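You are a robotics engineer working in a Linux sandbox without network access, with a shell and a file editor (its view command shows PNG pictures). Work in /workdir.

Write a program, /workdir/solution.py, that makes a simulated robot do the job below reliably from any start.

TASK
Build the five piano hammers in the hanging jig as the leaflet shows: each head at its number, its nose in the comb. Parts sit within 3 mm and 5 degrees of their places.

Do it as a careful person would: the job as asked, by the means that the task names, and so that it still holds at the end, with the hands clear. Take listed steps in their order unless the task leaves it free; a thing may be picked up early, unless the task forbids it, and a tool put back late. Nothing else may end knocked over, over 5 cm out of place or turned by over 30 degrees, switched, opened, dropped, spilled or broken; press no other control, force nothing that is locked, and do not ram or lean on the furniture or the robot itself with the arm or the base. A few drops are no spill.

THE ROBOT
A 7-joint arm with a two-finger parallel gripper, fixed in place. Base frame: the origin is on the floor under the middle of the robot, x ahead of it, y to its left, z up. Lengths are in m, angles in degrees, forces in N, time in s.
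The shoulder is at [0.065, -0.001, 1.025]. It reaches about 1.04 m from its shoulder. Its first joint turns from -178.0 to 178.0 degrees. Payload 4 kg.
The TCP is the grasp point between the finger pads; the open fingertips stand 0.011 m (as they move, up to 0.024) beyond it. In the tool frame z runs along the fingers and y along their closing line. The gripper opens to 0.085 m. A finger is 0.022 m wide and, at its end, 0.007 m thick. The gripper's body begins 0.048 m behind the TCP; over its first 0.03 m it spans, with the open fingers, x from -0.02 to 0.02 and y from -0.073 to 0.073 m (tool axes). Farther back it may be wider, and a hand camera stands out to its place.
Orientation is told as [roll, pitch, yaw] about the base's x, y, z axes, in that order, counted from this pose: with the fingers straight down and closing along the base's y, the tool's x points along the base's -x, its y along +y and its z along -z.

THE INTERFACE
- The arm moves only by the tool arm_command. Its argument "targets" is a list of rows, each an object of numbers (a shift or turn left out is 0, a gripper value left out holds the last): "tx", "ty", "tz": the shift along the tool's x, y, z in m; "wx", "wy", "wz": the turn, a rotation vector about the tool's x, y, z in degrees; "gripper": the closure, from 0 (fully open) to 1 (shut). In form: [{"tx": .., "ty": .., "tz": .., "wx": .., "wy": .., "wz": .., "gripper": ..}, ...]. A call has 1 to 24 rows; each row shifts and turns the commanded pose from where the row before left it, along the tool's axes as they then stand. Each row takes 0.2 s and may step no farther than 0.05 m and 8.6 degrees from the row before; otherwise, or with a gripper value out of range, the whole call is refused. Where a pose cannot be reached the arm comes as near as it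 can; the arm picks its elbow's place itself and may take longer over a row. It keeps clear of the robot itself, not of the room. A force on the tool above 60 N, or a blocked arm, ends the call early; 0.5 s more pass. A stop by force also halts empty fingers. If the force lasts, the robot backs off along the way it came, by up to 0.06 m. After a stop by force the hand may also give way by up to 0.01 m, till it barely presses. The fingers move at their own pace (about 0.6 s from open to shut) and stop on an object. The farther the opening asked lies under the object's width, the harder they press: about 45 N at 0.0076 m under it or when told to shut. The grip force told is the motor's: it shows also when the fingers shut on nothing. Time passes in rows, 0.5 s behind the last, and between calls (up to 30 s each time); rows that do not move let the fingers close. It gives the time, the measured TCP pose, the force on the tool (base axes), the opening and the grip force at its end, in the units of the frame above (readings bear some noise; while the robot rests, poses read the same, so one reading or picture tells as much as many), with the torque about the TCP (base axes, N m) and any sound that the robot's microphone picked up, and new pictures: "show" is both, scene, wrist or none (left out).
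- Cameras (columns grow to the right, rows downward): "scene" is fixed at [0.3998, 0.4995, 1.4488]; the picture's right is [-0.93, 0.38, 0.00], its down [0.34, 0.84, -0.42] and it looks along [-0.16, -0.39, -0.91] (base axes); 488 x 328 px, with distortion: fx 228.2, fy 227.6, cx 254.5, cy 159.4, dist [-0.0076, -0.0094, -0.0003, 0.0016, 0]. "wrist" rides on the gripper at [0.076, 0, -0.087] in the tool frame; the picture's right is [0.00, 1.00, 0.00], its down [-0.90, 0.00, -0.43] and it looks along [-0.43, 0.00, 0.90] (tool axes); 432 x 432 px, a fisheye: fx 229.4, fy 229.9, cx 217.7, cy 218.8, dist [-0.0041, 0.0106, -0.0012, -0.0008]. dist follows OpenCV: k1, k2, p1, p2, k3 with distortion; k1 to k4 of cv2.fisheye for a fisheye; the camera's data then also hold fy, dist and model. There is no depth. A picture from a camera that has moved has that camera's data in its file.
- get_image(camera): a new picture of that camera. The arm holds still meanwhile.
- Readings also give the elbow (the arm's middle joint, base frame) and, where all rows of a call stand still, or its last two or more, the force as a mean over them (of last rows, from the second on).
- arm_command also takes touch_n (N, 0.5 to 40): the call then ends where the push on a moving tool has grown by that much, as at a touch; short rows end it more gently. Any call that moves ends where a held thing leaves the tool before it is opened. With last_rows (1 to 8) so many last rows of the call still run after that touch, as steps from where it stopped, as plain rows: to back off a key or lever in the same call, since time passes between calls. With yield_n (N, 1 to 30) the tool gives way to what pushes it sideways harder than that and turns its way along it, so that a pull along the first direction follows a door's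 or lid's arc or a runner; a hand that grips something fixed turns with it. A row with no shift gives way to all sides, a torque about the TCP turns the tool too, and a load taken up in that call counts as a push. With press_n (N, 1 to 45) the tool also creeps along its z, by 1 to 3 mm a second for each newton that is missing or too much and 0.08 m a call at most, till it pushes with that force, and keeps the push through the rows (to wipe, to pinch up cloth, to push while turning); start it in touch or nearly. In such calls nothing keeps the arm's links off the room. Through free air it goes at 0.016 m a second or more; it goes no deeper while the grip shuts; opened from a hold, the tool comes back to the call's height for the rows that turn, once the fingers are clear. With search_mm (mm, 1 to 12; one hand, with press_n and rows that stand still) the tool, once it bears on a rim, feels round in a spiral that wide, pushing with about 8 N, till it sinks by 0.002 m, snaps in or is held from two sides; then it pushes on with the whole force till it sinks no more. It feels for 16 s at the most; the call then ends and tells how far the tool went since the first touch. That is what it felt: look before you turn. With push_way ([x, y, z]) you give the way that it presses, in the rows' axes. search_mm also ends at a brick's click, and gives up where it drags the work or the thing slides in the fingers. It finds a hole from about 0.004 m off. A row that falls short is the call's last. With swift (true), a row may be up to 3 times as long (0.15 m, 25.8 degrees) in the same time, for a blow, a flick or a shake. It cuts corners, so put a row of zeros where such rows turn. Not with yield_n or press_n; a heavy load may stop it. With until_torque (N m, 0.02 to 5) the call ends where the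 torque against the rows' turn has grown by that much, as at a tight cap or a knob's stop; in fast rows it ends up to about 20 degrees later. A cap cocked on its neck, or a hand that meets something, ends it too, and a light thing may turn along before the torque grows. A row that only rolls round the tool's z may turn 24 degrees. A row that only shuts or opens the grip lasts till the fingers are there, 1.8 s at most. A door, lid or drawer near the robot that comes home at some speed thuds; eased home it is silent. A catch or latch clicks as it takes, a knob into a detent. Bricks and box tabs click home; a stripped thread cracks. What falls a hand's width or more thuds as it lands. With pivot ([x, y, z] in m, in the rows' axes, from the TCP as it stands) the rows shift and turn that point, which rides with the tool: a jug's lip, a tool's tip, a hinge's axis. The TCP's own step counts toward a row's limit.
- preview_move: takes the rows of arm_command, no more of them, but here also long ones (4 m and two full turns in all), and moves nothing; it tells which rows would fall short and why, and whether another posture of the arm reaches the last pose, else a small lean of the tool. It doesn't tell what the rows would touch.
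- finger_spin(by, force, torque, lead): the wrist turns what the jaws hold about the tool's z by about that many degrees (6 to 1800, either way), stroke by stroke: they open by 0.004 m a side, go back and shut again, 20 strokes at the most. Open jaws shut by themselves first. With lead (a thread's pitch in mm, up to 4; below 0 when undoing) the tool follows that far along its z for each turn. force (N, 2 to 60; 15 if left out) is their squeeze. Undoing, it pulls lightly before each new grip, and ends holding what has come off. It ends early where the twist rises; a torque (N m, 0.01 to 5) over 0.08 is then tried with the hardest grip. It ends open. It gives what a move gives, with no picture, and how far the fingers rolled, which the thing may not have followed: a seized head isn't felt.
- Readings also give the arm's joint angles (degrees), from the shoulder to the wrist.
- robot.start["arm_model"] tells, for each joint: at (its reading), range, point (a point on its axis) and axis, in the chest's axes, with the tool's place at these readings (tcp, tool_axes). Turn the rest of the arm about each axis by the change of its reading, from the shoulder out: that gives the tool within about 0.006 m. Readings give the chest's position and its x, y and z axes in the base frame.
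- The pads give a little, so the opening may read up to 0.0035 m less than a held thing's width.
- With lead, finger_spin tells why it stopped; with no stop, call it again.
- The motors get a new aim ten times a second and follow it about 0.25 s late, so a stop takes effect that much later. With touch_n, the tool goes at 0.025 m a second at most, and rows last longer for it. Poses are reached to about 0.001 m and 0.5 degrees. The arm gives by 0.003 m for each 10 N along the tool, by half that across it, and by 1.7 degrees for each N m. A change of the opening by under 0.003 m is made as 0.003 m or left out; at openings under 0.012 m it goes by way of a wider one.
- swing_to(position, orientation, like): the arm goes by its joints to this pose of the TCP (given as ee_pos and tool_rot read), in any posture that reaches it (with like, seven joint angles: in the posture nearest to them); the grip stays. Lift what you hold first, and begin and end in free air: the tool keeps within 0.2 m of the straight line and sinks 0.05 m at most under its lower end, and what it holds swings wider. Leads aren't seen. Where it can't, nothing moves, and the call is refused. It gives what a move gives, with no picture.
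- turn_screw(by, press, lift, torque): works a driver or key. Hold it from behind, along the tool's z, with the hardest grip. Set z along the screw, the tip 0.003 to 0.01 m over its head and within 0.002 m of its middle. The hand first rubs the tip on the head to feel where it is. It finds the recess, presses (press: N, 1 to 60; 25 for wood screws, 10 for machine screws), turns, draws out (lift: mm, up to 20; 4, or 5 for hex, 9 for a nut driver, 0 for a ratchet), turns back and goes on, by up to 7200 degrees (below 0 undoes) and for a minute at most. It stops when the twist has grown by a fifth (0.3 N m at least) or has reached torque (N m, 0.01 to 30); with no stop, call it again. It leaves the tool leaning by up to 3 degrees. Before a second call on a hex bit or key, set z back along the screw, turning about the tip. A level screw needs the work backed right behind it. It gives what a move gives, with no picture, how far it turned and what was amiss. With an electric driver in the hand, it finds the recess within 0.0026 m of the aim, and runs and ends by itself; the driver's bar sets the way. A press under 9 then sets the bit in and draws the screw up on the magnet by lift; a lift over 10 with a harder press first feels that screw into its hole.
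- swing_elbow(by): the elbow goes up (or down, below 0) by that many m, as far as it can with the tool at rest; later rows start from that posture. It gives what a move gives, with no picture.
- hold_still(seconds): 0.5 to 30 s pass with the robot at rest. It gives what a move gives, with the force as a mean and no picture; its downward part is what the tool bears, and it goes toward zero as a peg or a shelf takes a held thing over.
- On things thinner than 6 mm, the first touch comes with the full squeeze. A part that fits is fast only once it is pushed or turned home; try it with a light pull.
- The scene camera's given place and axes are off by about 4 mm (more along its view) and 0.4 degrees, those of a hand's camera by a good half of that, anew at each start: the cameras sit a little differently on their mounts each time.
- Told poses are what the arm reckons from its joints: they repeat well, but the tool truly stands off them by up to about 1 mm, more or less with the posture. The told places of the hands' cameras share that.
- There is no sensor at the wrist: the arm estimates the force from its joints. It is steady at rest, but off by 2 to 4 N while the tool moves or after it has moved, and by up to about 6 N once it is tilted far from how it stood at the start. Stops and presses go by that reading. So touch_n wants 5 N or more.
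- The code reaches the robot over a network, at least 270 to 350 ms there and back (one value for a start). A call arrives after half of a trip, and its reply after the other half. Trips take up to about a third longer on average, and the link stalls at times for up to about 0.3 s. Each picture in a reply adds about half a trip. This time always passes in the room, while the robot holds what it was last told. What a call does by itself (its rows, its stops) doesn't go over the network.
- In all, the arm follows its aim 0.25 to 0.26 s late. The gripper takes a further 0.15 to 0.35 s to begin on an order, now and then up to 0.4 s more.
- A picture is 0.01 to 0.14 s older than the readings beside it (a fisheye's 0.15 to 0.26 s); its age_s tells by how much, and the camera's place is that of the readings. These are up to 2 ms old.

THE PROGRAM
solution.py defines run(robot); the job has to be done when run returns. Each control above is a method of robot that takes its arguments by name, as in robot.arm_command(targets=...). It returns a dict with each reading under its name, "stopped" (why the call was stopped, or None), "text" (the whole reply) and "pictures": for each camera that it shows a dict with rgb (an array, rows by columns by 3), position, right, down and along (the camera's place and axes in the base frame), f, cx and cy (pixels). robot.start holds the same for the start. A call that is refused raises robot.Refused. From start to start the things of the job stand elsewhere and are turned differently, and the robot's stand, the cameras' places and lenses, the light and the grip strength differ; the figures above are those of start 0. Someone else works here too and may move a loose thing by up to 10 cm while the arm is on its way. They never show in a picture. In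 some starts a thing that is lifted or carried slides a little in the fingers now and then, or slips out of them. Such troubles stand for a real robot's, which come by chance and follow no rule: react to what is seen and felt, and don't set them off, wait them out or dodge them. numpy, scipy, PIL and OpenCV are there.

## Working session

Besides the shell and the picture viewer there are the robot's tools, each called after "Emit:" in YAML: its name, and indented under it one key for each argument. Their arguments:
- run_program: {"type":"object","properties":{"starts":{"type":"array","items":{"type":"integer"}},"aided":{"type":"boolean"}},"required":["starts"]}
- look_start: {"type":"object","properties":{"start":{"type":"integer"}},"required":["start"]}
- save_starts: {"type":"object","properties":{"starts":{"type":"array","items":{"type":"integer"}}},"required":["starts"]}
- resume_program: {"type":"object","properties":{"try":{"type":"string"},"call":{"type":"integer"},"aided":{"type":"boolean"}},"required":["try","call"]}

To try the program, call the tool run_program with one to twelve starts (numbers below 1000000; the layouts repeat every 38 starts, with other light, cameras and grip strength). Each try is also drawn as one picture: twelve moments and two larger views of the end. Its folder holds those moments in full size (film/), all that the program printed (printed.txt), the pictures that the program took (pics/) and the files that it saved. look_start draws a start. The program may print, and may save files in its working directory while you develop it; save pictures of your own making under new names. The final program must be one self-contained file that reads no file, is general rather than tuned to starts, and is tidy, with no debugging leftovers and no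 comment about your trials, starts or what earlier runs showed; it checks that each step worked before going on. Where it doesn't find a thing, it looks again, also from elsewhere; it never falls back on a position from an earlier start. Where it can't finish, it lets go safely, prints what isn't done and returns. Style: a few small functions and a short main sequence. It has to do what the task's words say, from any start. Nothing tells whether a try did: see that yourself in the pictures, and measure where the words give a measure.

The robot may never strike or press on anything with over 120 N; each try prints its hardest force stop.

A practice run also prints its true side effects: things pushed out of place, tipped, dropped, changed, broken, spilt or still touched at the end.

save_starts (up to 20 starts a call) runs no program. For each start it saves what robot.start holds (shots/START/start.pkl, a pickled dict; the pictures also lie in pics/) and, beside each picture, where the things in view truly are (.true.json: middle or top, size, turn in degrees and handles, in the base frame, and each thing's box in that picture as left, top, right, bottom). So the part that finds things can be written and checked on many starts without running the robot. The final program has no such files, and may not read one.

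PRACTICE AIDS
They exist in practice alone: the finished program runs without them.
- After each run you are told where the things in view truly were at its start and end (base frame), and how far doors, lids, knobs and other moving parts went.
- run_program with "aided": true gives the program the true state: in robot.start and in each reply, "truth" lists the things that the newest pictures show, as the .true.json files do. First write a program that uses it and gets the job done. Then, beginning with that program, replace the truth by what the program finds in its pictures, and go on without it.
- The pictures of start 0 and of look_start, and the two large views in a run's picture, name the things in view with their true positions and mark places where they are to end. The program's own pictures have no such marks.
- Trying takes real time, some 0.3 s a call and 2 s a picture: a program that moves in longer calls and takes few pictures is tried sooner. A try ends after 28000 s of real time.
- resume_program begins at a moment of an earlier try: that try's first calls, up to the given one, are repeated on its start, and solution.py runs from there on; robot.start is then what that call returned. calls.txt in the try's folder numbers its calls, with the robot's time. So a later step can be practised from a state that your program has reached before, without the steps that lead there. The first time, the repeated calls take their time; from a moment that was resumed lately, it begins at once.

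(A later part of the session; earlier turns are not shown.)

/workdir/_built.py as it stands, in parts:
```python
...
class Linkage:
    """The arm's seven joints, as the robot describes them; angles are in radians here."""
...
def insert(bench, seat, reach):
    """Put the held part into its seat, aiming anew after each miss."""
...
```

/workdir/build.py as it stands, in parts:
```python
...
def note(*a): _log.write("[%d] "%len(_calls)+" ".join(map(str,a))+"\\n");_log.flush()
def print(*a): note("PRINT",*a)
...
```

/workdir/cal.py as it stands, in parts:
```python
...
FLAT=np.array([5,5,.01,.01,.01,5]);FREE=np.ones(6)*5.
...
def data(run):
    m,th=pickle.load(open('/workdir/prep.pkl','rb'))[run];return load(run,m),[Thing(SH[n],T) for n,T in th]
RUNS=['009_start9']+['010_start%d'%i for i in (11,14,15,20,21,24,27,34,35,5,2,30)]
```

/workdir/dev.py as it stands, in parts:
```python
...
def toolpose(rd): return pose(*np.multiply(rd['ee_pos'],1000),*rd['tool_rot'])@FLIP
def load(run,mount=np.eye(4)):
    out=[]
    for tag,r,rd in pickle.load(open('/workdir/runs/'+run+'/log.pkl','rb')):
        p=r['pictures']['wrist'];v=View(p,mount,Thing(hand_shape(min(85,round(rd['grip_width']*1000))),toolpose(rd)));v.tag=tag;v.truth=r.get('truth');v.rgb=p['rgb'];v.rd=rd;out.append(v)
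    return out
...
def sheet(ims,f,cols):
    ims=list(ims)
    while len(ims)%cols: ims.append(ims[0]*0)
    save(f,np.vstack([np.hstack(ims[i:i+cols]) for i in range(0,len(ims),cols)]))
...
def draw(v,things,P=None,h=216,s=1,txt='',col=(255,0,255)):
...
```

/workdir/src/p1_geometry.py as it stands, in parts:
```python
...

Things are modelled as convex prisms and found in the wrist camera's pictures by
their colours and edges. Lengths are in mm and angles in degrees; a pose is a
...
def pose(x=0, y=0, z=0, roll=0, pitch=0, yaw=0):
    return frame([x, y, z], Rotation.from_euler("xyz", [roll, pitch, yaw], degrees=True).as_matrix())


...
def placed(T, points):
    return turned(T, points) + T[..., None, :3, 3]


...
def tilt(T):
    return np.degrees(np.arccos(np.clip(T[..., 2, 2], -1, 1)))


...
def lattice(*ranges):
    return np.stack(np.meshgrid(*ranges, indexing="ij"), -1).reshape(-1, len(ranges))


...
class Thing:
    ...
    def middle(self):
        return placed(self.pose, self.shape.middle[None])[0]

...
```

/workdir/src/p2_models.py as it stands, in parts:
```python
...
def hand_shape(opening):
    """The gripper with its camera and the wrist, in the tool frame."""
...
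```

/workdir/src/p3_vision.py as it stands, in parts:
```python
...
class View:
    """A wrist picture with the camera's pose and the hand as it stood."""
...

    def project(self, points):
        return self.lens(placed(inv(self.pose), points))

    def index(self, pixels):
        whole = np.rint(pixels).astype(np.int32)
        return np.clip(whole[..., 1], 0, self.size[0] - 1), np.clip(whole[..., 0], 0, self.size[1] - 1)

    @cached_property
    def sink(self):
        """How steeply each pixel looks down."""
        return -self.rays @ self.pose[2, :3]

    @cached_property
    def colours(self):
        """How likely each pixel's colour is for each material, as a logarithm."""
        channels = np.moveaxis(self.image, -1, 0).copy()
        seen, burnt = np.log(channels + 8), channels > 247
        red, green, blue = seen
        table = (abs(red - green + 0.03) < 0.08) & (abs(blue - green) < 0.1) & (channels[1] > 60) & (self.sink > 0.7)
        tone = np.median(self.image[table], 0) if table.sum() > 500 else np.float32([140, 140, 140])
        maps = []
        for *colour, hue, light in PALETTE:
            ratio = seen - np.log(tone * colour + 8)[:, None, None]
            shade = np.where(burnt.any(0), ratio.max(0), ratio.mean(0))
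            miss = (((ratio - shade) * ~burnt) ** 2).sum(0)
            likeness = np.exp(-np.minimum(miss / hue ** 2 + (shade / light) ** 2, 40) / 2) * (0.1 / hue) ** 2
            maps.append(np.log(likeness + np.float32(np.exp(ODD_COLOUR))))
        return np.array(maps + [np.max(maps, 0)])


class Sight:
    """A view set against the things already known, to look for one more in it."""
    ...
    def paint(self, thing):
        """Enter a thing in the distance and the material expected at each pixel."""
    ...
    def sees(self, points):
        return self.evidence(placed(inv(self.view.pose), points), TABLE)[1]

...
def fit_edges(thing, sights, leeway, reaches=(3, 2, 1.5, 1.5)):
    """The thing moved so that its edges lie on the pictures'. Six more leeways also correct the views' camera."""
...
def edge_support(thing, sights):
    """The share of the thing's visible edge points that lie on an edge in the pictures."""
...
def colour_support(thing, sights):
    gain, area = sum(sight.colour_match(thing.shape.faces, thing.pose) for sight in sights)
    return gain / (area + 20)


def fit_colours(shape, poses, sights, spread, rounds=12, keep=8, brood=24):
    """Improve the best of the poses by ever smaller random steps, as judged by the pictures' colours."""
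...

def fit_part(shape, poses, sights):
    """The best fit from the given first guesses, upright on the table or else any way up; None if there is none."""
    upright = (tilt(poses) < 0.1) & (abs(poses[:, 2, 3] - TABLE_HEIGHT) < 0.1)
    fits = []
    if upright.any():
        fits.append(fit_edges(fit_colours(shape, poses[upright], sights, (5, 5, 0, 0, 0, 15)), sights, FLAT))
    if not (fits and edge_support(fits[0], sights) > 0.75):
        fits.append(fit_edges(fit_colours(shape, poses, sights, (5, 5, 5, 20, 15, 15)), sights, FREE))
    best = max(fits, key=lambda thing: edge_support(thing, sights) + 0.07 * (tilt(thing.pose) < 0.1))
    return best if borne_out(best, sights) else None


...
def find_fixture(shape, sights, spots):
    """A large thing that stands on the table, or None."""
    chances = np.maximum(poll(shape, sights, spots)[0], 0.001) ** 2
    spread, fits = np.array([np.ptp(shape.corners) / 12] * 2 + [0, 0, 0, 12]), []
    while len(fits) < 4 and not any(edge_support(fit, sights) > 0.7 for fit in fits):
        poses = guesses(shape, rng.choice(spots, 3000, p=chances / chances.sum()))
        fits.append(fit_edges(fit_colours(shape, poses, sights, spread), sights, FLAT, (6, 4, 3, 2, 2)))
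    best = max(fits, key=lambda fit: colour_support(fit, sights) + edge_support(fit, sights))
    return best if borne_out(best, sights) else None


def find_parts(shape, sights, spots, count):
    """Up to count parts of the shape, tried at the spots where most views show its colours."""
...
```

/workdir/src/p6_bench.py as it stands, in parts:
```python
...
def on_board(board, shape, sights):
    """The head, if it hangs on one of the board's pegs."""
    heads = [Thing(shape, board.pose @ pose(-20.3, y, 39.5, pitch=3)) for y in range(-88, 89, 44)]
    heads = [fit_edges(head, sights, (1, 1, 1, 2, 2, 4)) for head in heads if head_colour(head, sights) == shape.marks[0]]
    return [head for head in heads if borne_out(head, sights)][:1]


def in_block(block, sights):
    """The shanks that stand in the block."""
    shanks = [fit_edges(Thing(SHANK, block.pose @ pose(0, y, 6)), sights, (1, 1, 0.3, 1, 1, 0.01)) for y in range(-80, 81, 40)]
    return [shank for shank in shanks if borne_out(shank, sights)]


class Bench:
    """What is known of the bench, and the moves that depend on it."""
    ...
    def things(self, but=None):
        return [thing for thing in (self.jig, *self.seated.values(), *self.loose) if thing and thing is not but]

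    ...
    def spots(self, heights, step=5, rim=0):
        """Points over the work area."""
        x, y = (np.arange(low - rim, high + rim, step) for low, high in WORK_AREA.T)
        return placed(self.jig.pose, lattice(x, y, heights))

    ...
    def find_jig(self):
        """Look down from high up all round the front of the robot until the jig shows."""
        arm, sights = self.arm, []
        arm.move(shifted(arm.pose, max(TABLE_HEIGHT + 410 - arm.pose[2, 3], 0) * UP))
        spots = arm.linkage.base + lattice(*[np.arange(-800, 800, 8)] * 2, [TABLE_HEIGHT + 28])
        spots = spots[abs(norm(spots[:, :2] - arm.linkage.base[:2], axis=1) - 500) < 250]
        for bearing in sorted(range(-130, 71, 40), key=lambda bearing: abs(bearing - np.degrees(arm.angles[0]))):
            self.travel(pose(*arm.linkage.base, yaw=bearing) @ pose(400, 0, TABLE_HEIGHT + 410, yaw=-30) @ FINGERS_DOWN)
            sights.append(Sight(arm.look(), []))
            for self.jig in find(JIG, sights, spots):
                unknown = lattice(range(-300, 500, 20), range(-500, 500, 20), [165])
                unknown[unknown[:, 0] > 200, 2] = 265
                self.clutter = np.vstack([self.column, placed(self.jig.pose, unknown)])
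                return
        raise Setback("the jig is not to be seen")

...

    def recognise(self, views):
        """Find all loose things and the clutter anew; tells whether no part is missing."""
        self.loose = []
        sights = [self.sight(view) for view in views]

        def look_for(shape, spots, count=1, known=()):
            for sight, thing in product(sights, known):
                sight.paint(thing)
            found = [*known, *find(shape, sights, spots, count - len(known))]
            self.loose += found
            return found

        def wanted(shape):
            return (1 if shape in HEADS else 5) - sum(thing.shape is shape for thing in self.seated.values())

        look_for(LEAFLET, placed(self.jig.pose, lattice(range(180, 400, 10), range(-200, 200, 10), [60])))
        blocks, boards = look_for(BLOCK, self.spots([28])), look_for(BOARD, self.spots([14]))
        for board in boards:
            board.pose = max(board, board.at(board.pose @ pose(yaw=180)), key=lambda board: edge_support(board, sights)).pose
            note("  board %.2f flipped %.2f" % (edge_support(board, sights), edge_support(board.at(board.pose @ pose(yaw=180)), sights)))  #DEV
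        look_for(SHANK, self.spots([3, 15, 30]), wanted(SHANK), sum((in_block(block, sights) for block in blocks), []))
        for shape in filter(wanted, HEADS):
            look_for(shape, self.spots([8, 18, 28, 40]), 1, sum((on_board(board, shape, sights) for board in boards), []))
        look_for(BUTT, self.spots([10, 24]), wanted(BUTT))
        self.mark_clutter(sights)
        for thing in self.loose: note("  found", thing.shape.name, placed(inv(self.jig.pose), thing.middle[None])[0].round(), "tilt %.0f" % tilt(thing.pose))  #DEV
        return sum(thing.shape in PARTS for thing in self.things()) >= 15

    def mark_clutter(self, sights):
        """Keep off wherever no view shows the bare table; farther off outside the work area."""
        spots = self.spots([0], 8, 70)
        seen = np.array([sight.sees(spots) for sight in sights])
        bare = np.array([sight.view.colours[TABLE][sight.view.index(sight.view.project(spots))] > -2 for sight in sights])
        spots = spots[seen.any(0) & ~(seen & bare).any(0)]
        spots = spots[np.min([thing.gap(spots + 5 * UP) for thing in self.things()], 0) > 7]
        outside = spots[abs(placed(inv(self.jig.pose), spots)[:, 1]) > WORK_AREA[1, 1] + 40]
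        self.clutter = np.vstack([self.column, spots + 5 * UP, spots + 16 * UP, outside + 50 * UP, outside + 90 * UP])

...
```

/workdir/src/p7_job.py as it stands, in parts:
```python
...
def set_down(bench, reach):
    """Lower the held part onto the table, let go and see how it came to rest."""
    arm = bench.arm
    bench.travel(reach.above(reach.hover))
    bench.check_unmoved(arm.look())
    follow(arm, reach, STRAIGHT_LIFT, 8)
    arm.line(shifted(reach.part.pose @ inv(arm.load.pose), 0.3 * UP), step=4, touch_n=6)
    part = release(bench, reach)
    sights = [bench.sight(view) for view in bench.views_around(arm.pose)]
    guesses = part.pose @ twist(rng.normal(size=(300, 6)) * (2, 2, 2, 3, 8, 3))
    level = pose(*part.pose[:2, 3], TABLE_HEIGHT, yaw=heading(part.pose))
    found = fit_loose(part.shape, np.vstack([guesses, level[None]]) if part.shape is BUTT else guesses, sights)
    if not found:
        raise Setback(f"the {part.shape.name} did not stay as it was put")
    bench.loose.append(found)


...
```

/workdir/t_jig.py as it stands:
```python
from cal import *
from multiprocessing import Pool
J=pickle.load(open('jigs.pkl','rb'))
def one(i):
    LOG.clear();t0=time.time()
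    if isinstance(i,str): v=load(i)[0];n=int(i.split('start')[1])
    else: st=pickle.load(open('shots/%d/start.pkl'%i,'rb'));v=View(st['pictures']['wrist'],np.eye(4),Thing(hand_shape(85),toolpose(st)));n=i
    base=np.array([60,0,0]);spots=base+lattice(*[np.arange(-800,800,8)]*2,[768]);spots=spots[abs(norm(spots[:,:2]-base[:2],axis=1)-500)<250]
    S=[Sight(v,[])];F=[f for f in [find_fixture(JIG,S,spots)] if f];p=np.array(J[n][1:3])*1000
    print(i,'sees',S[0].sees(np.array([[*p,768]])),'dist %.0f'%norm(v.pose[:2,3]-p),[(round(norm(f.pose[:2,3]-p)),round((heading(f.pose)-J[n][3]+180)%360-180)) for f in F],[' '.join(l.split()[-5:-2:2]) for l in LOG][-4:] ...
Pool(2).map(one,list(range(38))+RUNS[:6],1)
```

```bash
cd /workdir && cat > /tmp/a.py <<'E'
import sys;sys.path.insert(0,'/workdir')
from cal import *
J=pickle.load(open('jigs.pkl','rb'));ims=[]
for i in (37,22,16,28,11,33):
    st=pickle.load(open('shots/%d/start.pkl'%i,'rb'));v=View(st['pictures']['wrist'],np.eye(4),Thing(hand_shape(85),toolpose(st)));v.rgb=st['pictures']['wrist']['rgb']
    S=[Sight(v,[])];T=pose(J[i][1]*1000,J[i][2]*1000,740,yaw=J[i][3]);j=fit_edges(Thing(JIG,T),S,FLAT*2,(8,6,4,3,2,2))
    ims.append(draw(v,[j],txt='%d c%.2f e%.2f'%(i,colour_support(j,S),edge_support(j,S))))
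sheet(ims,'a.png',3)
E
export OMP_NUM_THREADS=1 OPENBLAS_NUM_THREADS=1; python /tmp/a.py
```

```text
(no output)
```

View /workdir/v/a.png

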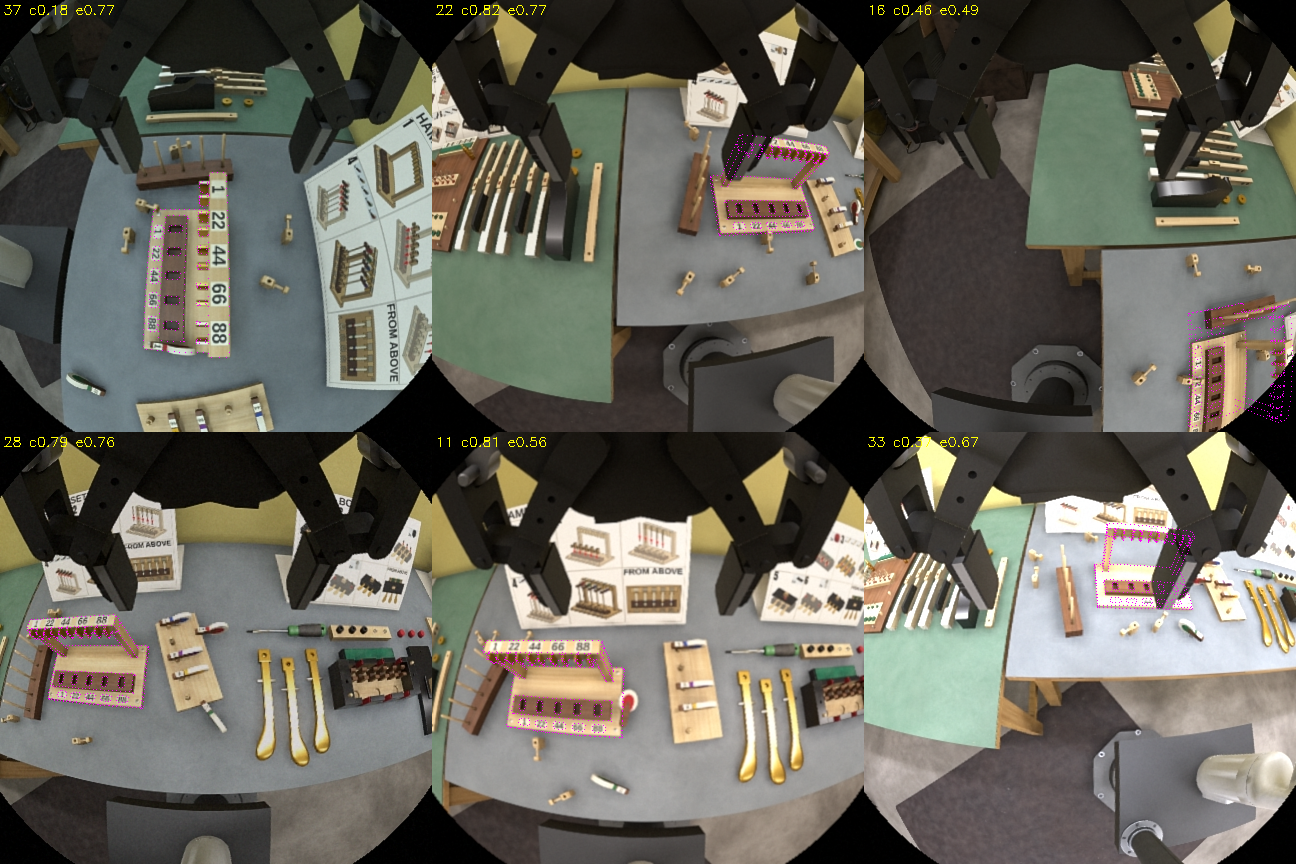

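Emit:
save_starts:
  starts: [100,101,102,103,104,105,106,107,108,109,110,111,112,113,114,115,116,117,118,119]

```text
shots/100: start.pkl, pics/000_scene.true.json, pics/000_wrist.true.json
shots/101: start.pkl, pics/000_scene.true.json, pics/000_wrist.true.json
shots/102: start.pkl, pics/000_scene.true.json, pics/000_wrist.true.json
shots/103: start.pkl, pics/000_scene.true.json, pics/000_wrist.true.json
shots/104: start.pkl, pics/000_scene.true.json, pics/000_wrist.true.json
shots/105: start.pkl, pics/000_scene.true.json, pics/000_wrist.true.json
shots/106: start.pkl, pics/000_scene.true.json, pics/000_wrist.true.json
shots/107: start.pkl, pics/000_scene.true.json, pics/000_wrist.true.json
shots/108: start.pkl, pics/000_scene.true.json, pics/000_wrist.true.json
shots/109: start.pkl, pics/000_scene.true.json, pics/000_wrist.true.json
shots/110: start.pkl, pics/000_scene.true.json, pics/000_wrist.true.json
shots/111: start.pkl, pics/000_scene.true.json, pics/000_wrist.true.json
shots/112: start.pkl, pics/000_scene.true.json, pics/000_wrist.true.json
shots/113: start.pkl, pics/000_scene.true.json, pics/000_wrist.true.json
shots/114: start.pkl, pics/000_scene.true.json, pics/000_wrist.true.json
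shots/115: start.pkl, pics/000_scene.true.json, pics/000_wrist.true.json
shots/116: start.pkl, pics/000_scene.true.json, pics/000_wrist.true.json
shots/117: start.pkl, pics/000_scene.true.json, pics/000_wrist.true.json
shots/118: start.pkl, pics/000_scene.true.json, pics/000_wrist.true.json
shots/119: start.pkl, pics/000_scene.true.json, pics/000_wrist.true.json
```

```bash
cd /workdir && cat > /tmp/a.py <<'E'
import sys;sys.path.insert(0,'/workdir')
from cal import *
J=pickle.load(open('jigs.pkl','rb'));ims=[]
def tone(v,T):
    P=placed(T,lattice(np.arange(-180,140,10),np.arange(-330,330,10),[0]));s=Sight(v,[Thing(JIG,T)]);P=P[s.sees(P)]
    if len(P)<100: return None
    c=np.median(v.image[v.index(v.project(P))],0);l=np.log(c+8);return c[1],l[0]-l[1],l[2]-l[1]
R=[]
for i in list(range(38))+list(range(100,120)):
    st=pickle.load(open('shots/%d/start.pkl'%i,'rb'));v=View(st['pictures']['wrist'],np.eye(4),Thing(hand_shape(85),toolpose(st)));v.rgb=st['pictures']['wrist']['rgb']
    k=i%38;t=tone(v,pose(J[k][1]*1000,J[k][2]*1000,740,yaw=J[k][3]))
    if t: R.append((i,*t))
    if i>=100: ims.append(cv2.resize(v.rgb[::-1,::-1],(256,256),interpolation=cv2.INTER_AREA))
R=np.array(R);print(np.percentile(R[:,1:],[0,5,25,50,75,95,100],axis=0))
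print(R[np.argsort(R[:,2]-R[:,3])[[0,1,2,-3,-2,-1]]])
sheet(ims,'a.png',5)
for run in RUNS[:4]:
    V,Th=data(run);print(run,np.array([tone(v,Th[0].pose) for v in V[:9]]).T)
E
export OMP_NUM_THREADS=1 OPENBLAS_NUM_THREADS=1; python /tmp/a.py
```

```text
[[109.32  -0.12  -0.13]
 [115.56  -0.07  -0.06]
 [130.28  -0.04  -0.03]
 [145.44  -0.03  -0.01]
 [159.07  -0.01   0.01]
 [187.63   0.02   0.04]
 [219.07   0.07   0.05]]
[[108.   155.82  -0.12   0.05]
 [ 37.   119.16  -0.12   0.01]
 [107.   156.84  -0.09   0.04]
 [102.   139.16   0.04  -0.05]
 [105.   156.44   0.05  -0.09]
 [114.   115.83   0.07  -0.13]]
009_start9 [[149.42 163.91 163.94 144.74 155.25 143.99 157.19 149.35 142.18]
 [  0.01   0.     0.     0.01   0.01   0.01   0.01   0.01   0.01]
 [ -0.03  -0.02  -0.03  -0.03  -0.01  -0.01  -0.03  -0.02  -0.02]]
010_start11 [[146.43 137.91 163.05 126.66 152.58 142.62 144.04 138.49 143.77]
 [  0.01   0.01   0.01   0.01   0.01   0.01   0.01   0.01   0.01]
 [ -0.03  -0.02  -0.02  -0.01  -0.01  -0.01  -0.02  -0.01  -0.02]]
010_start14 [[135.   136.67 136.68 131.69 125.89 129.08 121.92 126.31 132.12]
 [ -0.01  -0.02  -0.02  -0.01  -0.01  -0.    -0.    -0.01  -0.02]
 [ -0.07  -0.06  -0.06  -0.06  -0.05  -0.05  -0.06  -0.05  -0.06]]
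010_start15 [[139.9  161.99 142.51 132.09 151.57 136.6  144.65 132.5  145.38]
 [ -0.01  -0.01  -0.02  -0.02  -0.02  -0.02  -0.01  -0.01  -0.02]
 [ -0.07  -0.05  -0.06  -0.06  -0.05  -0.04  -0.06  -0.05  -0.05]]
```

View /workdir/v/a.png

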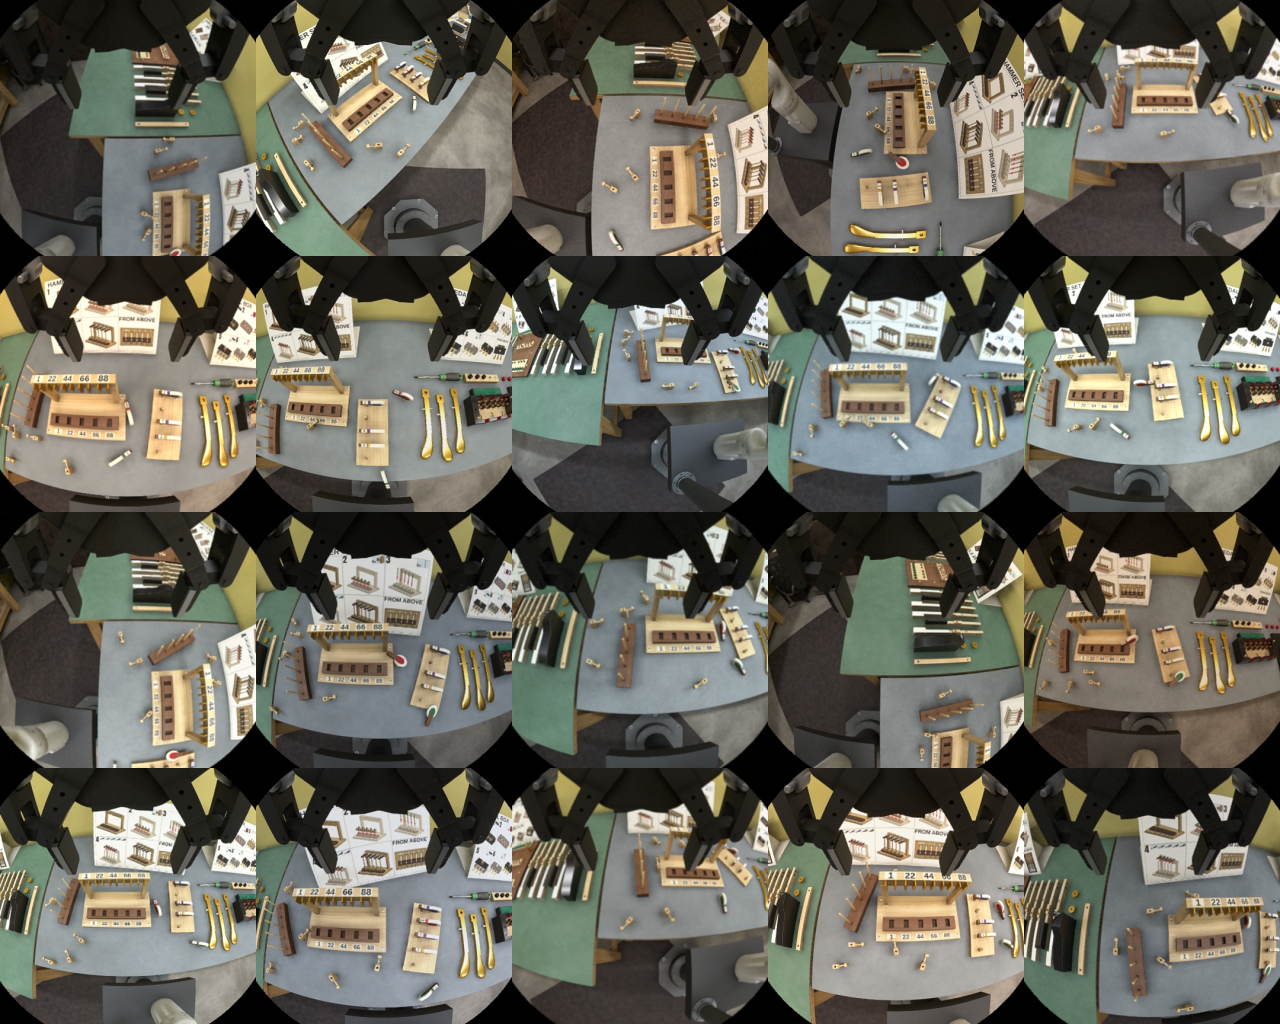

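```bash
cd /workdir && python - <<'E'
s=open('/workdir/src/p3_vision.py').read()
a=s.index('    @cached_property\n    def colours');b=s.index('        maps = []')
s=s[:a]+'''    def table_tone(self):
        """The colour of the grey that fills most of the view below."""
        pixels = self.image[(self.sink > 0.7) & (self.image[..., 1] > 70)]
        hues, tone = np.log((pixels + 8) / (pixels[:, 1:2] + 8)), np.float32([137, 140, 138])
        for window in (0.16, 0.07, 0.04):
            grey = (abs(hues - np.log((tone + 8) / (tone[1] + 8))) < window).all(1)
            tone = np.median(pixels[grey], 0) if grey.sum() > 500 else tone
        return tone

    @cached_property
    def colours(self):
        """How likely each pixel's colour is for each material, as a logarithm."""
        channels = np.moveaxis(self.image, -1, 0).copy()
        seen, burnt, tone = np.log(channels + 8), channels > 247, self.table_tone()
'''+s[b:]
s=s.replace('fit_colours(shape, poses, sights, spread), sights, FLAT, (6','fit_colours(shape, poses, sights, spread, keep=20), sights, FLAT, (6')
open('/workdir/src/p3_vision.py','w').write(s)
s=open('/workdir/src/p6_bench.py').read()
s=s.replace('''            for self.jig in find(JIG, sights, spots):
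''','''            self.jig = find_fixture(JIG, sights[-2:], spots)
            if self.jig:
''')
a=s.index('    def recognise');b=s.index('    def mark_clutter')
s=s[:a]+'''    def recognise(self, views):
        """Find all loose things and the clutter anew; tells whether no part is missing."""
        self.loose = []
        sights = [self.sight(view) for view in views]

        def enter(*things):
            for thing in filter(None, things):
                self.loose.append(thing)
                for sight in sights:
                    sight.paint(thing)

        def missing(shape):
            return (1 if shape in HEADS else 5) - sum(thing.shape is shape for thing in self.things())

        behind = placed(self.jig.pose, lattice(range(180, 400, 10), range(-200, 200, 10), [60]))
        enter(find_fixture(LEAFLET, sights, behind))
        if block := find_fixture(BLOCK, sights, self.spots([28])):
            enter(block)
            enter(*in_block(block, sights))
        if board := find_fixture(BOARD, sights, self.spots([14])):
            board = max(board, board.at(board.pose @ pose(yaw=180)), key=lambda board: edge_support(board, sights))
            note("  board %.2f flipped %.2f" % (edge_support(board, sights), edge_support(board.at(board.pose @ pose(yaw=180)), sights)))  #DEV
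            enter(board)
            for shape in filter(missing, HEADS):
                enter(*on_board(board, shape, sights))
        for shape in (*HEADS, BUTT, SHANK):
            enter(*find_parts(shape, sights, self.spots([4, 12, 22, 34]), missing(shape)))
        self.mark_clutter(sights)
        for thing in self.loose: note("  found", thing.shape.name, placed(inv(self.jig.pose), thing.middle[None])[0].round(), "tilt %.0f" % tilt(thing.pose))  #DEV
        return not any(missing(shape) > 0 for shape in PARTS)

'''+s[b:]
open('/workdir/src/p6_bench.py','w').write(s)
s=open('/workdir/src/p7_job.py').read()
s=s.replace('fit_loose','fit_part')
open('/workdir/src/p7_job.py','w').write(s)
E
cat > t_find.py <<'E'
from cal import *
from multiprocessing import Pool
class FakeArm:
    def __init__(s,n): s.linkage=Linkage(pickle.load(open('shots/%s/start.pkl'%n,'rb')));s.load=None
def one(run):
    LOG.clear();V,Th=data(run);V=[v for v in V if v.tag=='survey'];t0=time.time()
    b=Bench(FakeArm(run.split('start')[1]));b.jig=Th[0];ok=b.recognise(V)
    open('v/%s.txt'%run,'w').write('\n'.join(LOG)+'\n')
    from collections import Counter
    print(run,ok,len(b.loose),[l for l in LOG if 'flipped' in l],len(b.clutter),'%.0fs'%(time.time()-t0),flush=True)
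if __name__=='__main__': Pool(2).map(one,sys.argv[1:] or RUNS,1)
E
export OMP_NUM_THREADS=1 OPENBLAS_NUM_THREADS=1; timeout 250 python t_jig.py | grep -v "\[(.\{1,2\}, -\?[01])\]" ; timeout 320 python t_find.py; python build.py
```

```text
0 sees [False] dist 477 [] ['0.16 0.12'] 1 3s
4 sees [False] dist 429 [] ['0.22 0.24'] 1 2s
16 sees [ True] dist 314 [] ['0.41 0.36'] 1 2s
18 sees [ True] dist 483 [] ['0.34 0.10'] 1 1s
21 sees [False] dist 420 [] ['0.18 0.13'] 1 2s
25 sees [ True] dist 497 [] ['0.36 0.32'] 1 2s
27 sees [False] dist 270 [] ['0.62 0.33'] 1 2s
31 sees [False] dist 510 [] ['0.25 0.12'] 1 2s
33 sees [ True] dist 403 [] ['0.16 0.17'] 1 2s
34 sees [ True] dist 334 [] ['0.42 0.33'] 1 2s
009_start9 False 17 ['  board 0.70 flipped 0.45'] 4752 51s
010_start11 False 17 ['  board 0.69 flipped 0.47'] 4556 58s
010_start14 True 18 ['  board 0.72 flipped 0.49'] 4522 22s
010_start15 True 18 ['  board 0.64 flipped 0.47'] 4768 46s
010_start20 True 18 ['  board 0.67 flipped 0.45'] 4518 41s
010_start21 True 18 ['  board 0.68 flipped 0.49'] 4734 45s
010_start24 True 18 ['  board 0.69 flipped 0.46'] 4574 34s
010_start34 True 18 ['  board 0.64 flipped 0.42'] 4512 33s
010_start27 False 17 ['  board 0.69 flipped 0.47'] 4582 58s
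010_start35 True 18 ['  board 0.67 flipped 0.48'] 4912 44s
010_start5 True 18 ['  board 0.71 flipped 0.47'] 4470 39s
010_start2 True 18 ['  board 0.69 flipped 0.50'] 4464 43s
010_start30 False 17 ['  board 0.71 flipped 0.47'] 4784 55s
```

```bash
cd /workdir && for r in 009_start9 010_start11 010_start27 010_start30; do echo == $r; grep -E "fit (head|leaf|shank b|peg)|found (head|leaf)" v/$r.txt | cut -c4- | head -32 | paste - -; done
```

```text
== 009_start9
fit leaflet [765. 472. 873.] tilt 0 colour 0.59 edges 0.70 views 9	fit shank block [299. 444. 754.] tilt 0 colour 0.91 edges 0.95 views 9
fit peg board [676. 115. 761.] tilt 0 colour 0.85 edges 0.70 views 9	fit head 22 [618.  49. 779.] tilt 1 colour -0.73 edges 0.13 views 9
fit head 22 [706. 147. 780.] tilt 0 colour -0.84 edges 0.11 views 9	fit head 44 [736. 179. 778.] tilt 3 colour 0.55 edges 0.81 views 9
fit head 66 [647.  82. 779.] tilt 3 colour 0.42 edges 0.86 views 9	fit head 88 [677. 115. 778.] tilt 3 colour 0.53 edges 0.88 views 9
fit head 1 [586. 204. 754.] tilt 112 colour 0.71 edges 0.87 views 4	fit head 22 [418. 725. 753.] tilt 83 colour 0.18 edges 0.27 views 4
fit head 22 [ 58. 356. 752.] tilt 129 colour 0.38 edges 0.17 views 4	fit head 22 [405. 705. 771.] tilt 81 colour 0.19 edges 0.22 views 4
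fit head 22 [287. 635. 752.] tilt 72 colour 0.26 edges 0.22 views 4	fit head 22 [267. 623. 777.] tilt 160 colour 0.33 edges 0.26 views 4
fit head 22 [383. 687. 766.] tilt 36 colour 0.21 edges 0.12 views 4	fit head 22 [ 72. 361. 779.] tilt 84 colour 0.31 edges 0.10 views 4
fit head 22 [362. 664. 755.] tilt 25 colour 0.24 edges 0.29 views 4	fit head 22 [222. 591. 754.] tilt 78 colour 0.25 edges 0.36 views 4
fit head 22 [251. 618. 767.] tilt 157 colour 0.30 edges 0.39 views 4	fit head 22 [344. 647. 751.] tilt 19 colour 0.26 edges 0.30 views 4
fit head 22 [380. 679. 763.] tilt 38 colour 0.23 edges 0.25 views 4	ound leaflet [345. -77. 133.] tilt 0
ound head 44 [ 118. -264.   38.] tilt 3	ound head 66 [ -14. -270.   39.] tilt 3
ound head 88 [  30. -268.   38.] tilt 3	ound head 1 [  29. -140.   14.] tilt 112
== 010_start11
fit leaflet [732. 108. 873.] tilt 0 colour 0.57 edges 0.61 views 9	fit shank block [441. 375. 754.] tilt 0 colour 0.92 edges 0.92 views 9
fit peg board [ 477. -108.  761.] tilt 0 colour 0.83 edges 0.69 views 9	fit head 22 [ 392. -116.  778.] tilt 5 colour -0.71 edges 0.14 views 9
fit head 22 [ 522. -106.  779.] tilt 3 colour -0.82 edges 0.11 views 9	fit head 44 [ 566. -102.  778.] tilt 2 colour 0.53 edges 0.81 views 9
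fit head 66 [ 434. -112.  779.] tilt 2 colour 0.42 edges 0.83 views 9	fit head 88 [ 478. -109.  778.] tilt 4 colour 0.53 edges 0.85 views 9
fit head 1 [437.  29. 754.] tilt 112 colour 0.73 edges 0.85 views 4	fit head 22 [282.  66. 754.] tilt 13 colour 0.33 edges 0.49 views 4
fit head 22 [518. 556. 770.] tilt 150 colour 0.31 edges 0.37 views 4	fit head 22 [581. 515. 751.] tilt 12 colour 0.26 edges 0.33 views 4
fit head 22 [197. 512. 742.] tilt 79 colour 0.33 edges 0.21 views 4	fit head 22 [531. 553. 770.] tilt 117 colour 0.28 edges 0.28 views 4
fit head 22 [650. 513. 757.] tilt 26 colour 0.24 edges 0.28 views 4	fit head 22 [598. 516. 750.] tilt 21 colour 0.24 edges 0.34 views 4
fit head 22 [466. 555. 763.] tilt 86 colour 0.27 edges 0.33 views 4	fit head 22 [656. 515. 750.] tilt 10 colour 0.25 edges 0.33 views 4
fit head 22 [341. 535. 787.] tilt 83 colour 0.28 edges 0.30 views 4	fit head 22 [444. 558. 760.] tilt 80 colour 0.26 edges 0.33 views 4
fit head 22 [582. 511. 762.] tilt 14 colour 0.22 edges 0.28 views 4	ound leaflet [302. -62. 132.] tilt 0
ound head 44 [ 136. -272.   38.] tilt 2	ound head 66 [   4. -282.   39.] tilt 2
ound head 88 [  49. -278.   38.] tilt 4	ound head 1 [   7. -141.   14.] tilt 112
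== 010_start27
fit leaflet [ -19. -689.  873.] tilt 0 colour 0.35 edges 0.52 views 9	fit shank block [ 235. -353.  754.] tilt 0 colour 0.89 edges 0.93 views 9
fit peg board [-183. -368.  761.] tilt 0 colour 0.84 edges 0.69 views 9	fit head 22 [-193. -278.  779.] tilt 5 colour -0.67 edges 0.20 views 9
fit head 22 [-180. -411.  778.] tilt 4 colour -0.79 edges 0.13 views 9	fit head 44 [-176. -456.  779.] tilt 1 colour 0.43 edges 0.83 views 9
fit head 66 [-188. -325.  779.] tilt 2 colour 0.30 edges 0.82 views 9	fit head 88 [-184. -368.  779.] tilt 2 colour 0.44 edges 0.84 views 9
fit head 1 [ -81. -378.  753.] tilt 97 colour 0.65 edges 0.82 views 4	fit head 22 [ 450. -505.  752.] tilt 106 colour 0.24 edges 0.12 views 4
fit head 22 [ 447. -423.  753.] tilt 93 colour 0.22 edges 0.18 views 4	fit head 22 [ 416. -548.  756.] tilt 23 colour 0.26 edges 0.27 views 4
fit head 22 [ 446. -481.  787.] tilt 139 colour 0.30 edges 0.22 views 4	fit head 22 [ 417. -606.  750.] tilt 28 colour 0.25 edges 0.29 views 4
fit head 22 [ 450. -403.  776.] tilt 94 colour 0.27 edges 0.25 views 4	fit head 22 [ 412. -528.  774.] tilt 50 colour 0.22 edges 0.20 views 4
fit head 22 [ 416. -596.  752.] tilt 32 colour 0.26 edges 0.28 views 4	fit head 22 [ 416. -651.  773.] tilt 58 colour 0.17 edges 0.18 views 3
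fit head 22 [ 434. -347.  789.] tilt 97 colour 0.23 edges 0.16 views 4	fit head 22 [ 435. -289.  788.] tilt 98 colour 0.23 edges 0.14 views 4
fit head 22 [ 415. -152.  753.] tilt 147 colour 0.35 edges 0.12 views 4	ound leaflet [308. -88. 133.] tilt 0
ound head 44 [  76. -245.   39.] tilt 1	ound head 66 [ -56. -258.   39.] tilt 2
ound head 88 [ -12. -254.   39.] tilt 2	ound head 1 [  -2. -150.   13.] tilt 97
== 010_start30
fit leaflet [802. 293. 873.] tilt 0 colour 0.73 edges 0.63 views 9	fit shank block [386. 399. 754.] tilt 0 colour 0.93 edges 0.94 views 9
fit peg board [416.   5. 761.] tilt 0 colour 0.87 edges 0.71 views 9	fit head 22 [329.   2. 779.] tilt 3 colour -0.78 edges 0.19 views 9
fit head 22 [460.   4. 779.] tilt 2 colour -0.89 edges 0.08 views 9	fit head 44 [505.   4. 779.] tilt 4 colour 0.65 edges 0.86 views 9
fit head 66 [372.   3. 779.] tilt 3 colour 0.43 edges 0.87 views 9	fit head 88 [416.   4. 779.] tilt 3 colour 0.54 edges 0.86 views 9
fit head 1 [539. -96. 756.] tilt 15 colour 0.71 edges 0.83 views 4	fit head 22 [581. 612. 757.] tilt 77 colour 0.35 edges 0.29 views 4
fit head 22 [685. 562. 758.] tilt 9 colour 0.24 edges 0.28 views 4	fit head 22 [594. 610. 754.] tilt 82 colour 0.33 edges 0.32 views 4
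fit head 22 [689. 563. 758.] tilt 32 colour 0.26 edges 0.23 views 4	fit head 22 [520. 607. 759.] tilt 80 colour 0.27 edges 0.32 views 4
fit head 22 [771. 577. 748.] tilt 103 colour 0.15 edges 0.15 views 4	fit head 22 [737. 559. 769.] tilt 38 colour 0.21 edges 0.23 views 4
fit head 22 [255. 554. 772.] tilt 85 colour 0.35 edges 0.10 views 4	fit head 22 [712. 565. 751.] tilt 18 colour 0.28 edges 0.30 views 4
fit head 22 [651. 563. 756.] tilt 6 colour 0.27 edges 0.27 views 4	fit head 22 [453. 588. 766.] tilt 88 colour 0.28 edges 0.18 views 4
fit head 22 [570. 600. 782.] tilt 153 colour 0.31 edges 0.28 views 4	ound leaflet [321.  74. 133.] tilt 0
ound head 44 [  24. -215.   39.] tilt 4	ound head 66 [-108. -216.   39.] tilt 3
ound head 88 [ -64. -216.   39.] tilt 3	ound head 1 [  58. -315.   16.] tilt 15
```

Emit:
run_program:
  starts: [1]

```text
start 1: the program ran to its end; ended at 1795 s after 969 calls; force stops 0; side effects: none; picture: runs/012_start1/film.png
truly, at the start (base frame, m): hammer butt middle [0.261, 0.339, 0.758], turned 115.0 degrees; hammer shank middle [0.404, 0.379, 0.803], turned -99.0 degrees; hammer head middle [0.454, 0.014, 0.756], turned 102.0 degrees; hammer butt middle [0.468, 0.453, 0.758], turned -130.0 degrees; hammer shank middle [0.444, 0.373, 0.803], turned -99.0 degrees; hammer head middle [0.3, -0.15, 0.754], turned 161.0 degrees; hammer butt middle [0.233, 0.423, 0.758], turned 163.0 degrees; hammer shank middle [0.483, 0.366, 0.803], turned -99.0 degrees; hammer head middle [0.549, -0.099, 0.778], turned 176.0 degrees; hammer butt middle [0.331, 0.302, 0.758], turned 147.0 degrees; hammer shank middle [0.523, 0.36, 0.803], turned -99.0 degrees; hammer head middle [0.418, -0.09, 0.778], turned 176.0 degrees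; hammer butt middle [0.578, 0.251, 0.758], turned 3.0 degrees; hammer shank middle [0.562, 0.353, 0.803], turned -99.0 degrees; hammer head middle [0.462, -0.093, 0.778], turned 176.0 degrees; peg board middle [0.462, -0.091, 0.761], turned -94.0 degrees
truly, at the end (base frame, m): hammer butt middle [0.417, 0.17, 0.774], turned -90.0 degrees; hammer shank middle [0.431, 0.086, 0.836], turned -35.0 degrees; hammer head middle [0.454, 0.253, 0.888], turned -90.0 degrees; hammer butt middle [0.417, 0.128, 0.774], turned -90.0 degrees; hammer shank middle [0.431, 0.17, 0.835], turned 30.0 degrees; hammer head middle [0.454, 0.212, 0.888], turned -90.0 degrees; hammer butt middle [0.417, 0.086, 0.774], turned -90.0 degrees; hammer shank middle [0.431, 0.254, 0.835], turned -31.0 degrees; hammer head middle [0.454, 0.171, 0.888], turned -90.0 degrees; hammer butt middle [0.417, 0.212, 0.774], turned -90.0 degrees; hammer shank middle [0.431, 0.212, 0.835], turned 29.0 degrees; hammer head middle [0.454, 0.129, 0.888], turned -89.0 degrees; hammer butt middle [0.417, 0.254, 0.774], turned -90.0 degrees; hammer shank middle [0.431, 0.128, 0.836], turned 31.0 degrees; hammer head middle [0.454, 0.086, 0.888], turned -90.0 degrees; peg board middle [0.46, -0.091, 0.761], turned -94.0 degrees
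```

```bash
cd /workdir; grep -vE "moved|press|unmoved|   fit " runs/012_start1/out.txt | cut -c1-130 | awk 'NR<=75 || /head/ || /SETBACK/ || /END/' | head -120
```

```text
[50] jig [430.  169.9 740. ] 0.0 mount [-1.34 -0.45 -5.29 -0.16  0.13 -0.09] support 0.81
[50]   board 0.71 flipped 0.50
[50]   found leaflet [ 310. -110.  133.] tilt 0
[50]   found shank block [ 53. 196.  14.] tilt 0
[50]   found shank [-26. 209.  64.] tilt 0
[50]   found shank [ 14. 203.  64.] tilt 0
[50]   found shank [ 53. 196.  64.] tilt 0
[50]   found shank [ 93. 190.  64.] tilt 0
[50]   found shank [132. 183.  64.] tilt 0
[50]   found peg board [  32. -261.   21.] tilt 0
[50]   found head 44 [ 119. -268.   39.] tilt 3
[50]   found head 66 [ -12. -259.   39.] tilt 2
[50]   found head 88 [  31. -262.   39.] tilt 3
[50]   found head 1 [  24. -156.   17.] tilt 13
[50]   found butt [-99. 132.  18.] tilt 0
[50]   found butt [-197.  253.   18.] tilt 0
[50]   found butt [ 39. 283.  18.] tilt 0
[50]   found butt [-169.  168.   18.] tilt 0
[50]   found butt [148.  81.  18.] tilt 0
[94]   board 0.71 flipped 0.49
[94]   found leaflet [ 311. -110.  133.] tilt 0
[94]   found shank block [ 53. 196.  14.] tilt 0
[94]   found shank [132. 183.  64.] tilt 0
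[94]   found shank [ 93. 190.  64.] tilt 0
[94]   found shank [ 53. 196.  64.] tilt 0
[94]   found shank [ 14. 203.  64.] tilt 0
[94]   found shank [-26. 209.  64.] tilt 0
[94]   found peg board [  32. -262.   21.] tilt 0
[94]   found head 44 [ 120. -268.   39.] tilt 3
[94]   found head 66 [ -12. -260.   39.] tilt 2
[94]   found head 88 [  31. -262.   39.] tilt 2
[94]   found head 1 [  25. -156.   16.] tilt 13
[94]   found butt [-99. 132.  18.] tilt 0
[94]   found butt [-197.  253.   18.] tilt 0
[94]   found butt [ 39. 283.  18.] tilt 0
[94]   found butt [-169.  169.   18.] tilt 0
[94]   found butt [148.  81.  18.] tilt 0
[141]   board 0.71 flipped 0.48
[141]   found leaflet [ 310. -110.  133.] tilt 0
[141]   found shank block [ 53. 196.  14.] tilt 0
[141]   found shank [132. 183.  64.] tilt 0
[141]   found shank [ 93. 190.  64.] tilt 0
[141]   found shank [ 53. 196.  64.] tilt 0
[141]   found shank [ 14. 203.  64.] tilt 0
[141]   found shank [-26. 209.  64.] tilt 0
[141]   found peg board [  32. -262.   21.] tilt 0
[141]   found head 44 [ 120. -268.   38.] tilt 3
[141]   found head 66 [ -12. -260.   39.] tilt 2
[141]   found head 88 [  31. -263.   39.] tilt 3
[141]   found head 1 [  25. -157.   16.] tilt 14
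[141]   found head 22 [-129. -319.   14.] tilt 9
[141]   found butt [-99. 132.  18.] tilt 0
[141]   found butt [ 39. 283.  18.] tilt 0
[141]   found butt [-197.  253.   18.] tilt 0
[141]   found butt [-169.  169.   18.] tilt 0
[141]   found butt [148.  81.  18.] tilt 0
[141] fit butt 1 t 374.7 cost 14.4 16.4 lean 60 60
[151]   inspect [-1.1 -0.6  0.   0.  -0.   0.4] low -0.0
[155]   gripped 0.012 force [0.7, 0.9, -2.1]
[168]   load [ 0.09 -0.58 -0.2   0.03 -0.22  0.01] 0.46
[168]   jig [-0.56 -1.33  0.11 -0.    0.    0.17] 0.80
[171]   load [ 0.21  0.09  0.69 -0.04  0.43 -0.02] 0.51
[171]   jig [-0.65 -1.3   0.2  -0.    0.    0.19] 0.78
[182]   short 2.0
[191]   seated [-0.12 -1.03  0.18  0.01 -1.07  0.28] 0.74
[191] fit butt 22 t 487.8 cost 0.1 1.3 lean 5 5
[205]   inspect [-0.1  0.2  0.   0.  -0.   0.1] low -0.0
[209]   gripped 0.012 force [2.5, 1.1, -0.7]
[221]   load [-0.26 -0.53 -0.03  0.02 -0.49 -0.1 ] 0.66
[221]   jig [ 0.1  -0.2   0.02  0.    0.    0.05] 0.88
[226]   load [ 0.03  0.02  0.22 -0.03 -0.1  -0.03] 0.76
[226]   jig [ 0.09 -0.15  0.11  0.    0.    0.05] 0.87
[238]   short 0.8
[247]   seated [-0.11 -0.08  0.5  -0.04 -0.32  0.19] 0.77
[247] fit butt 44 t 589.5 cost 0.3 0.5 lean 10 10
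[704] fit head 1 t 1370.1 cost 4.6 5.4 lean 21 35
[761] fit head 22 t 1470.3 cost 0.8 1.2 lean 5 5
[816] fit head 44 t 1555.8 cost 0.1 0.4 lean 3 0
[863] fit head 66 t 1629.8 cost 0.1 0.5 lean 2 0
[915] fit head 88 t 1710.2 cost 0.1 0.7 lean 3 0
[969] END cpu 366
```

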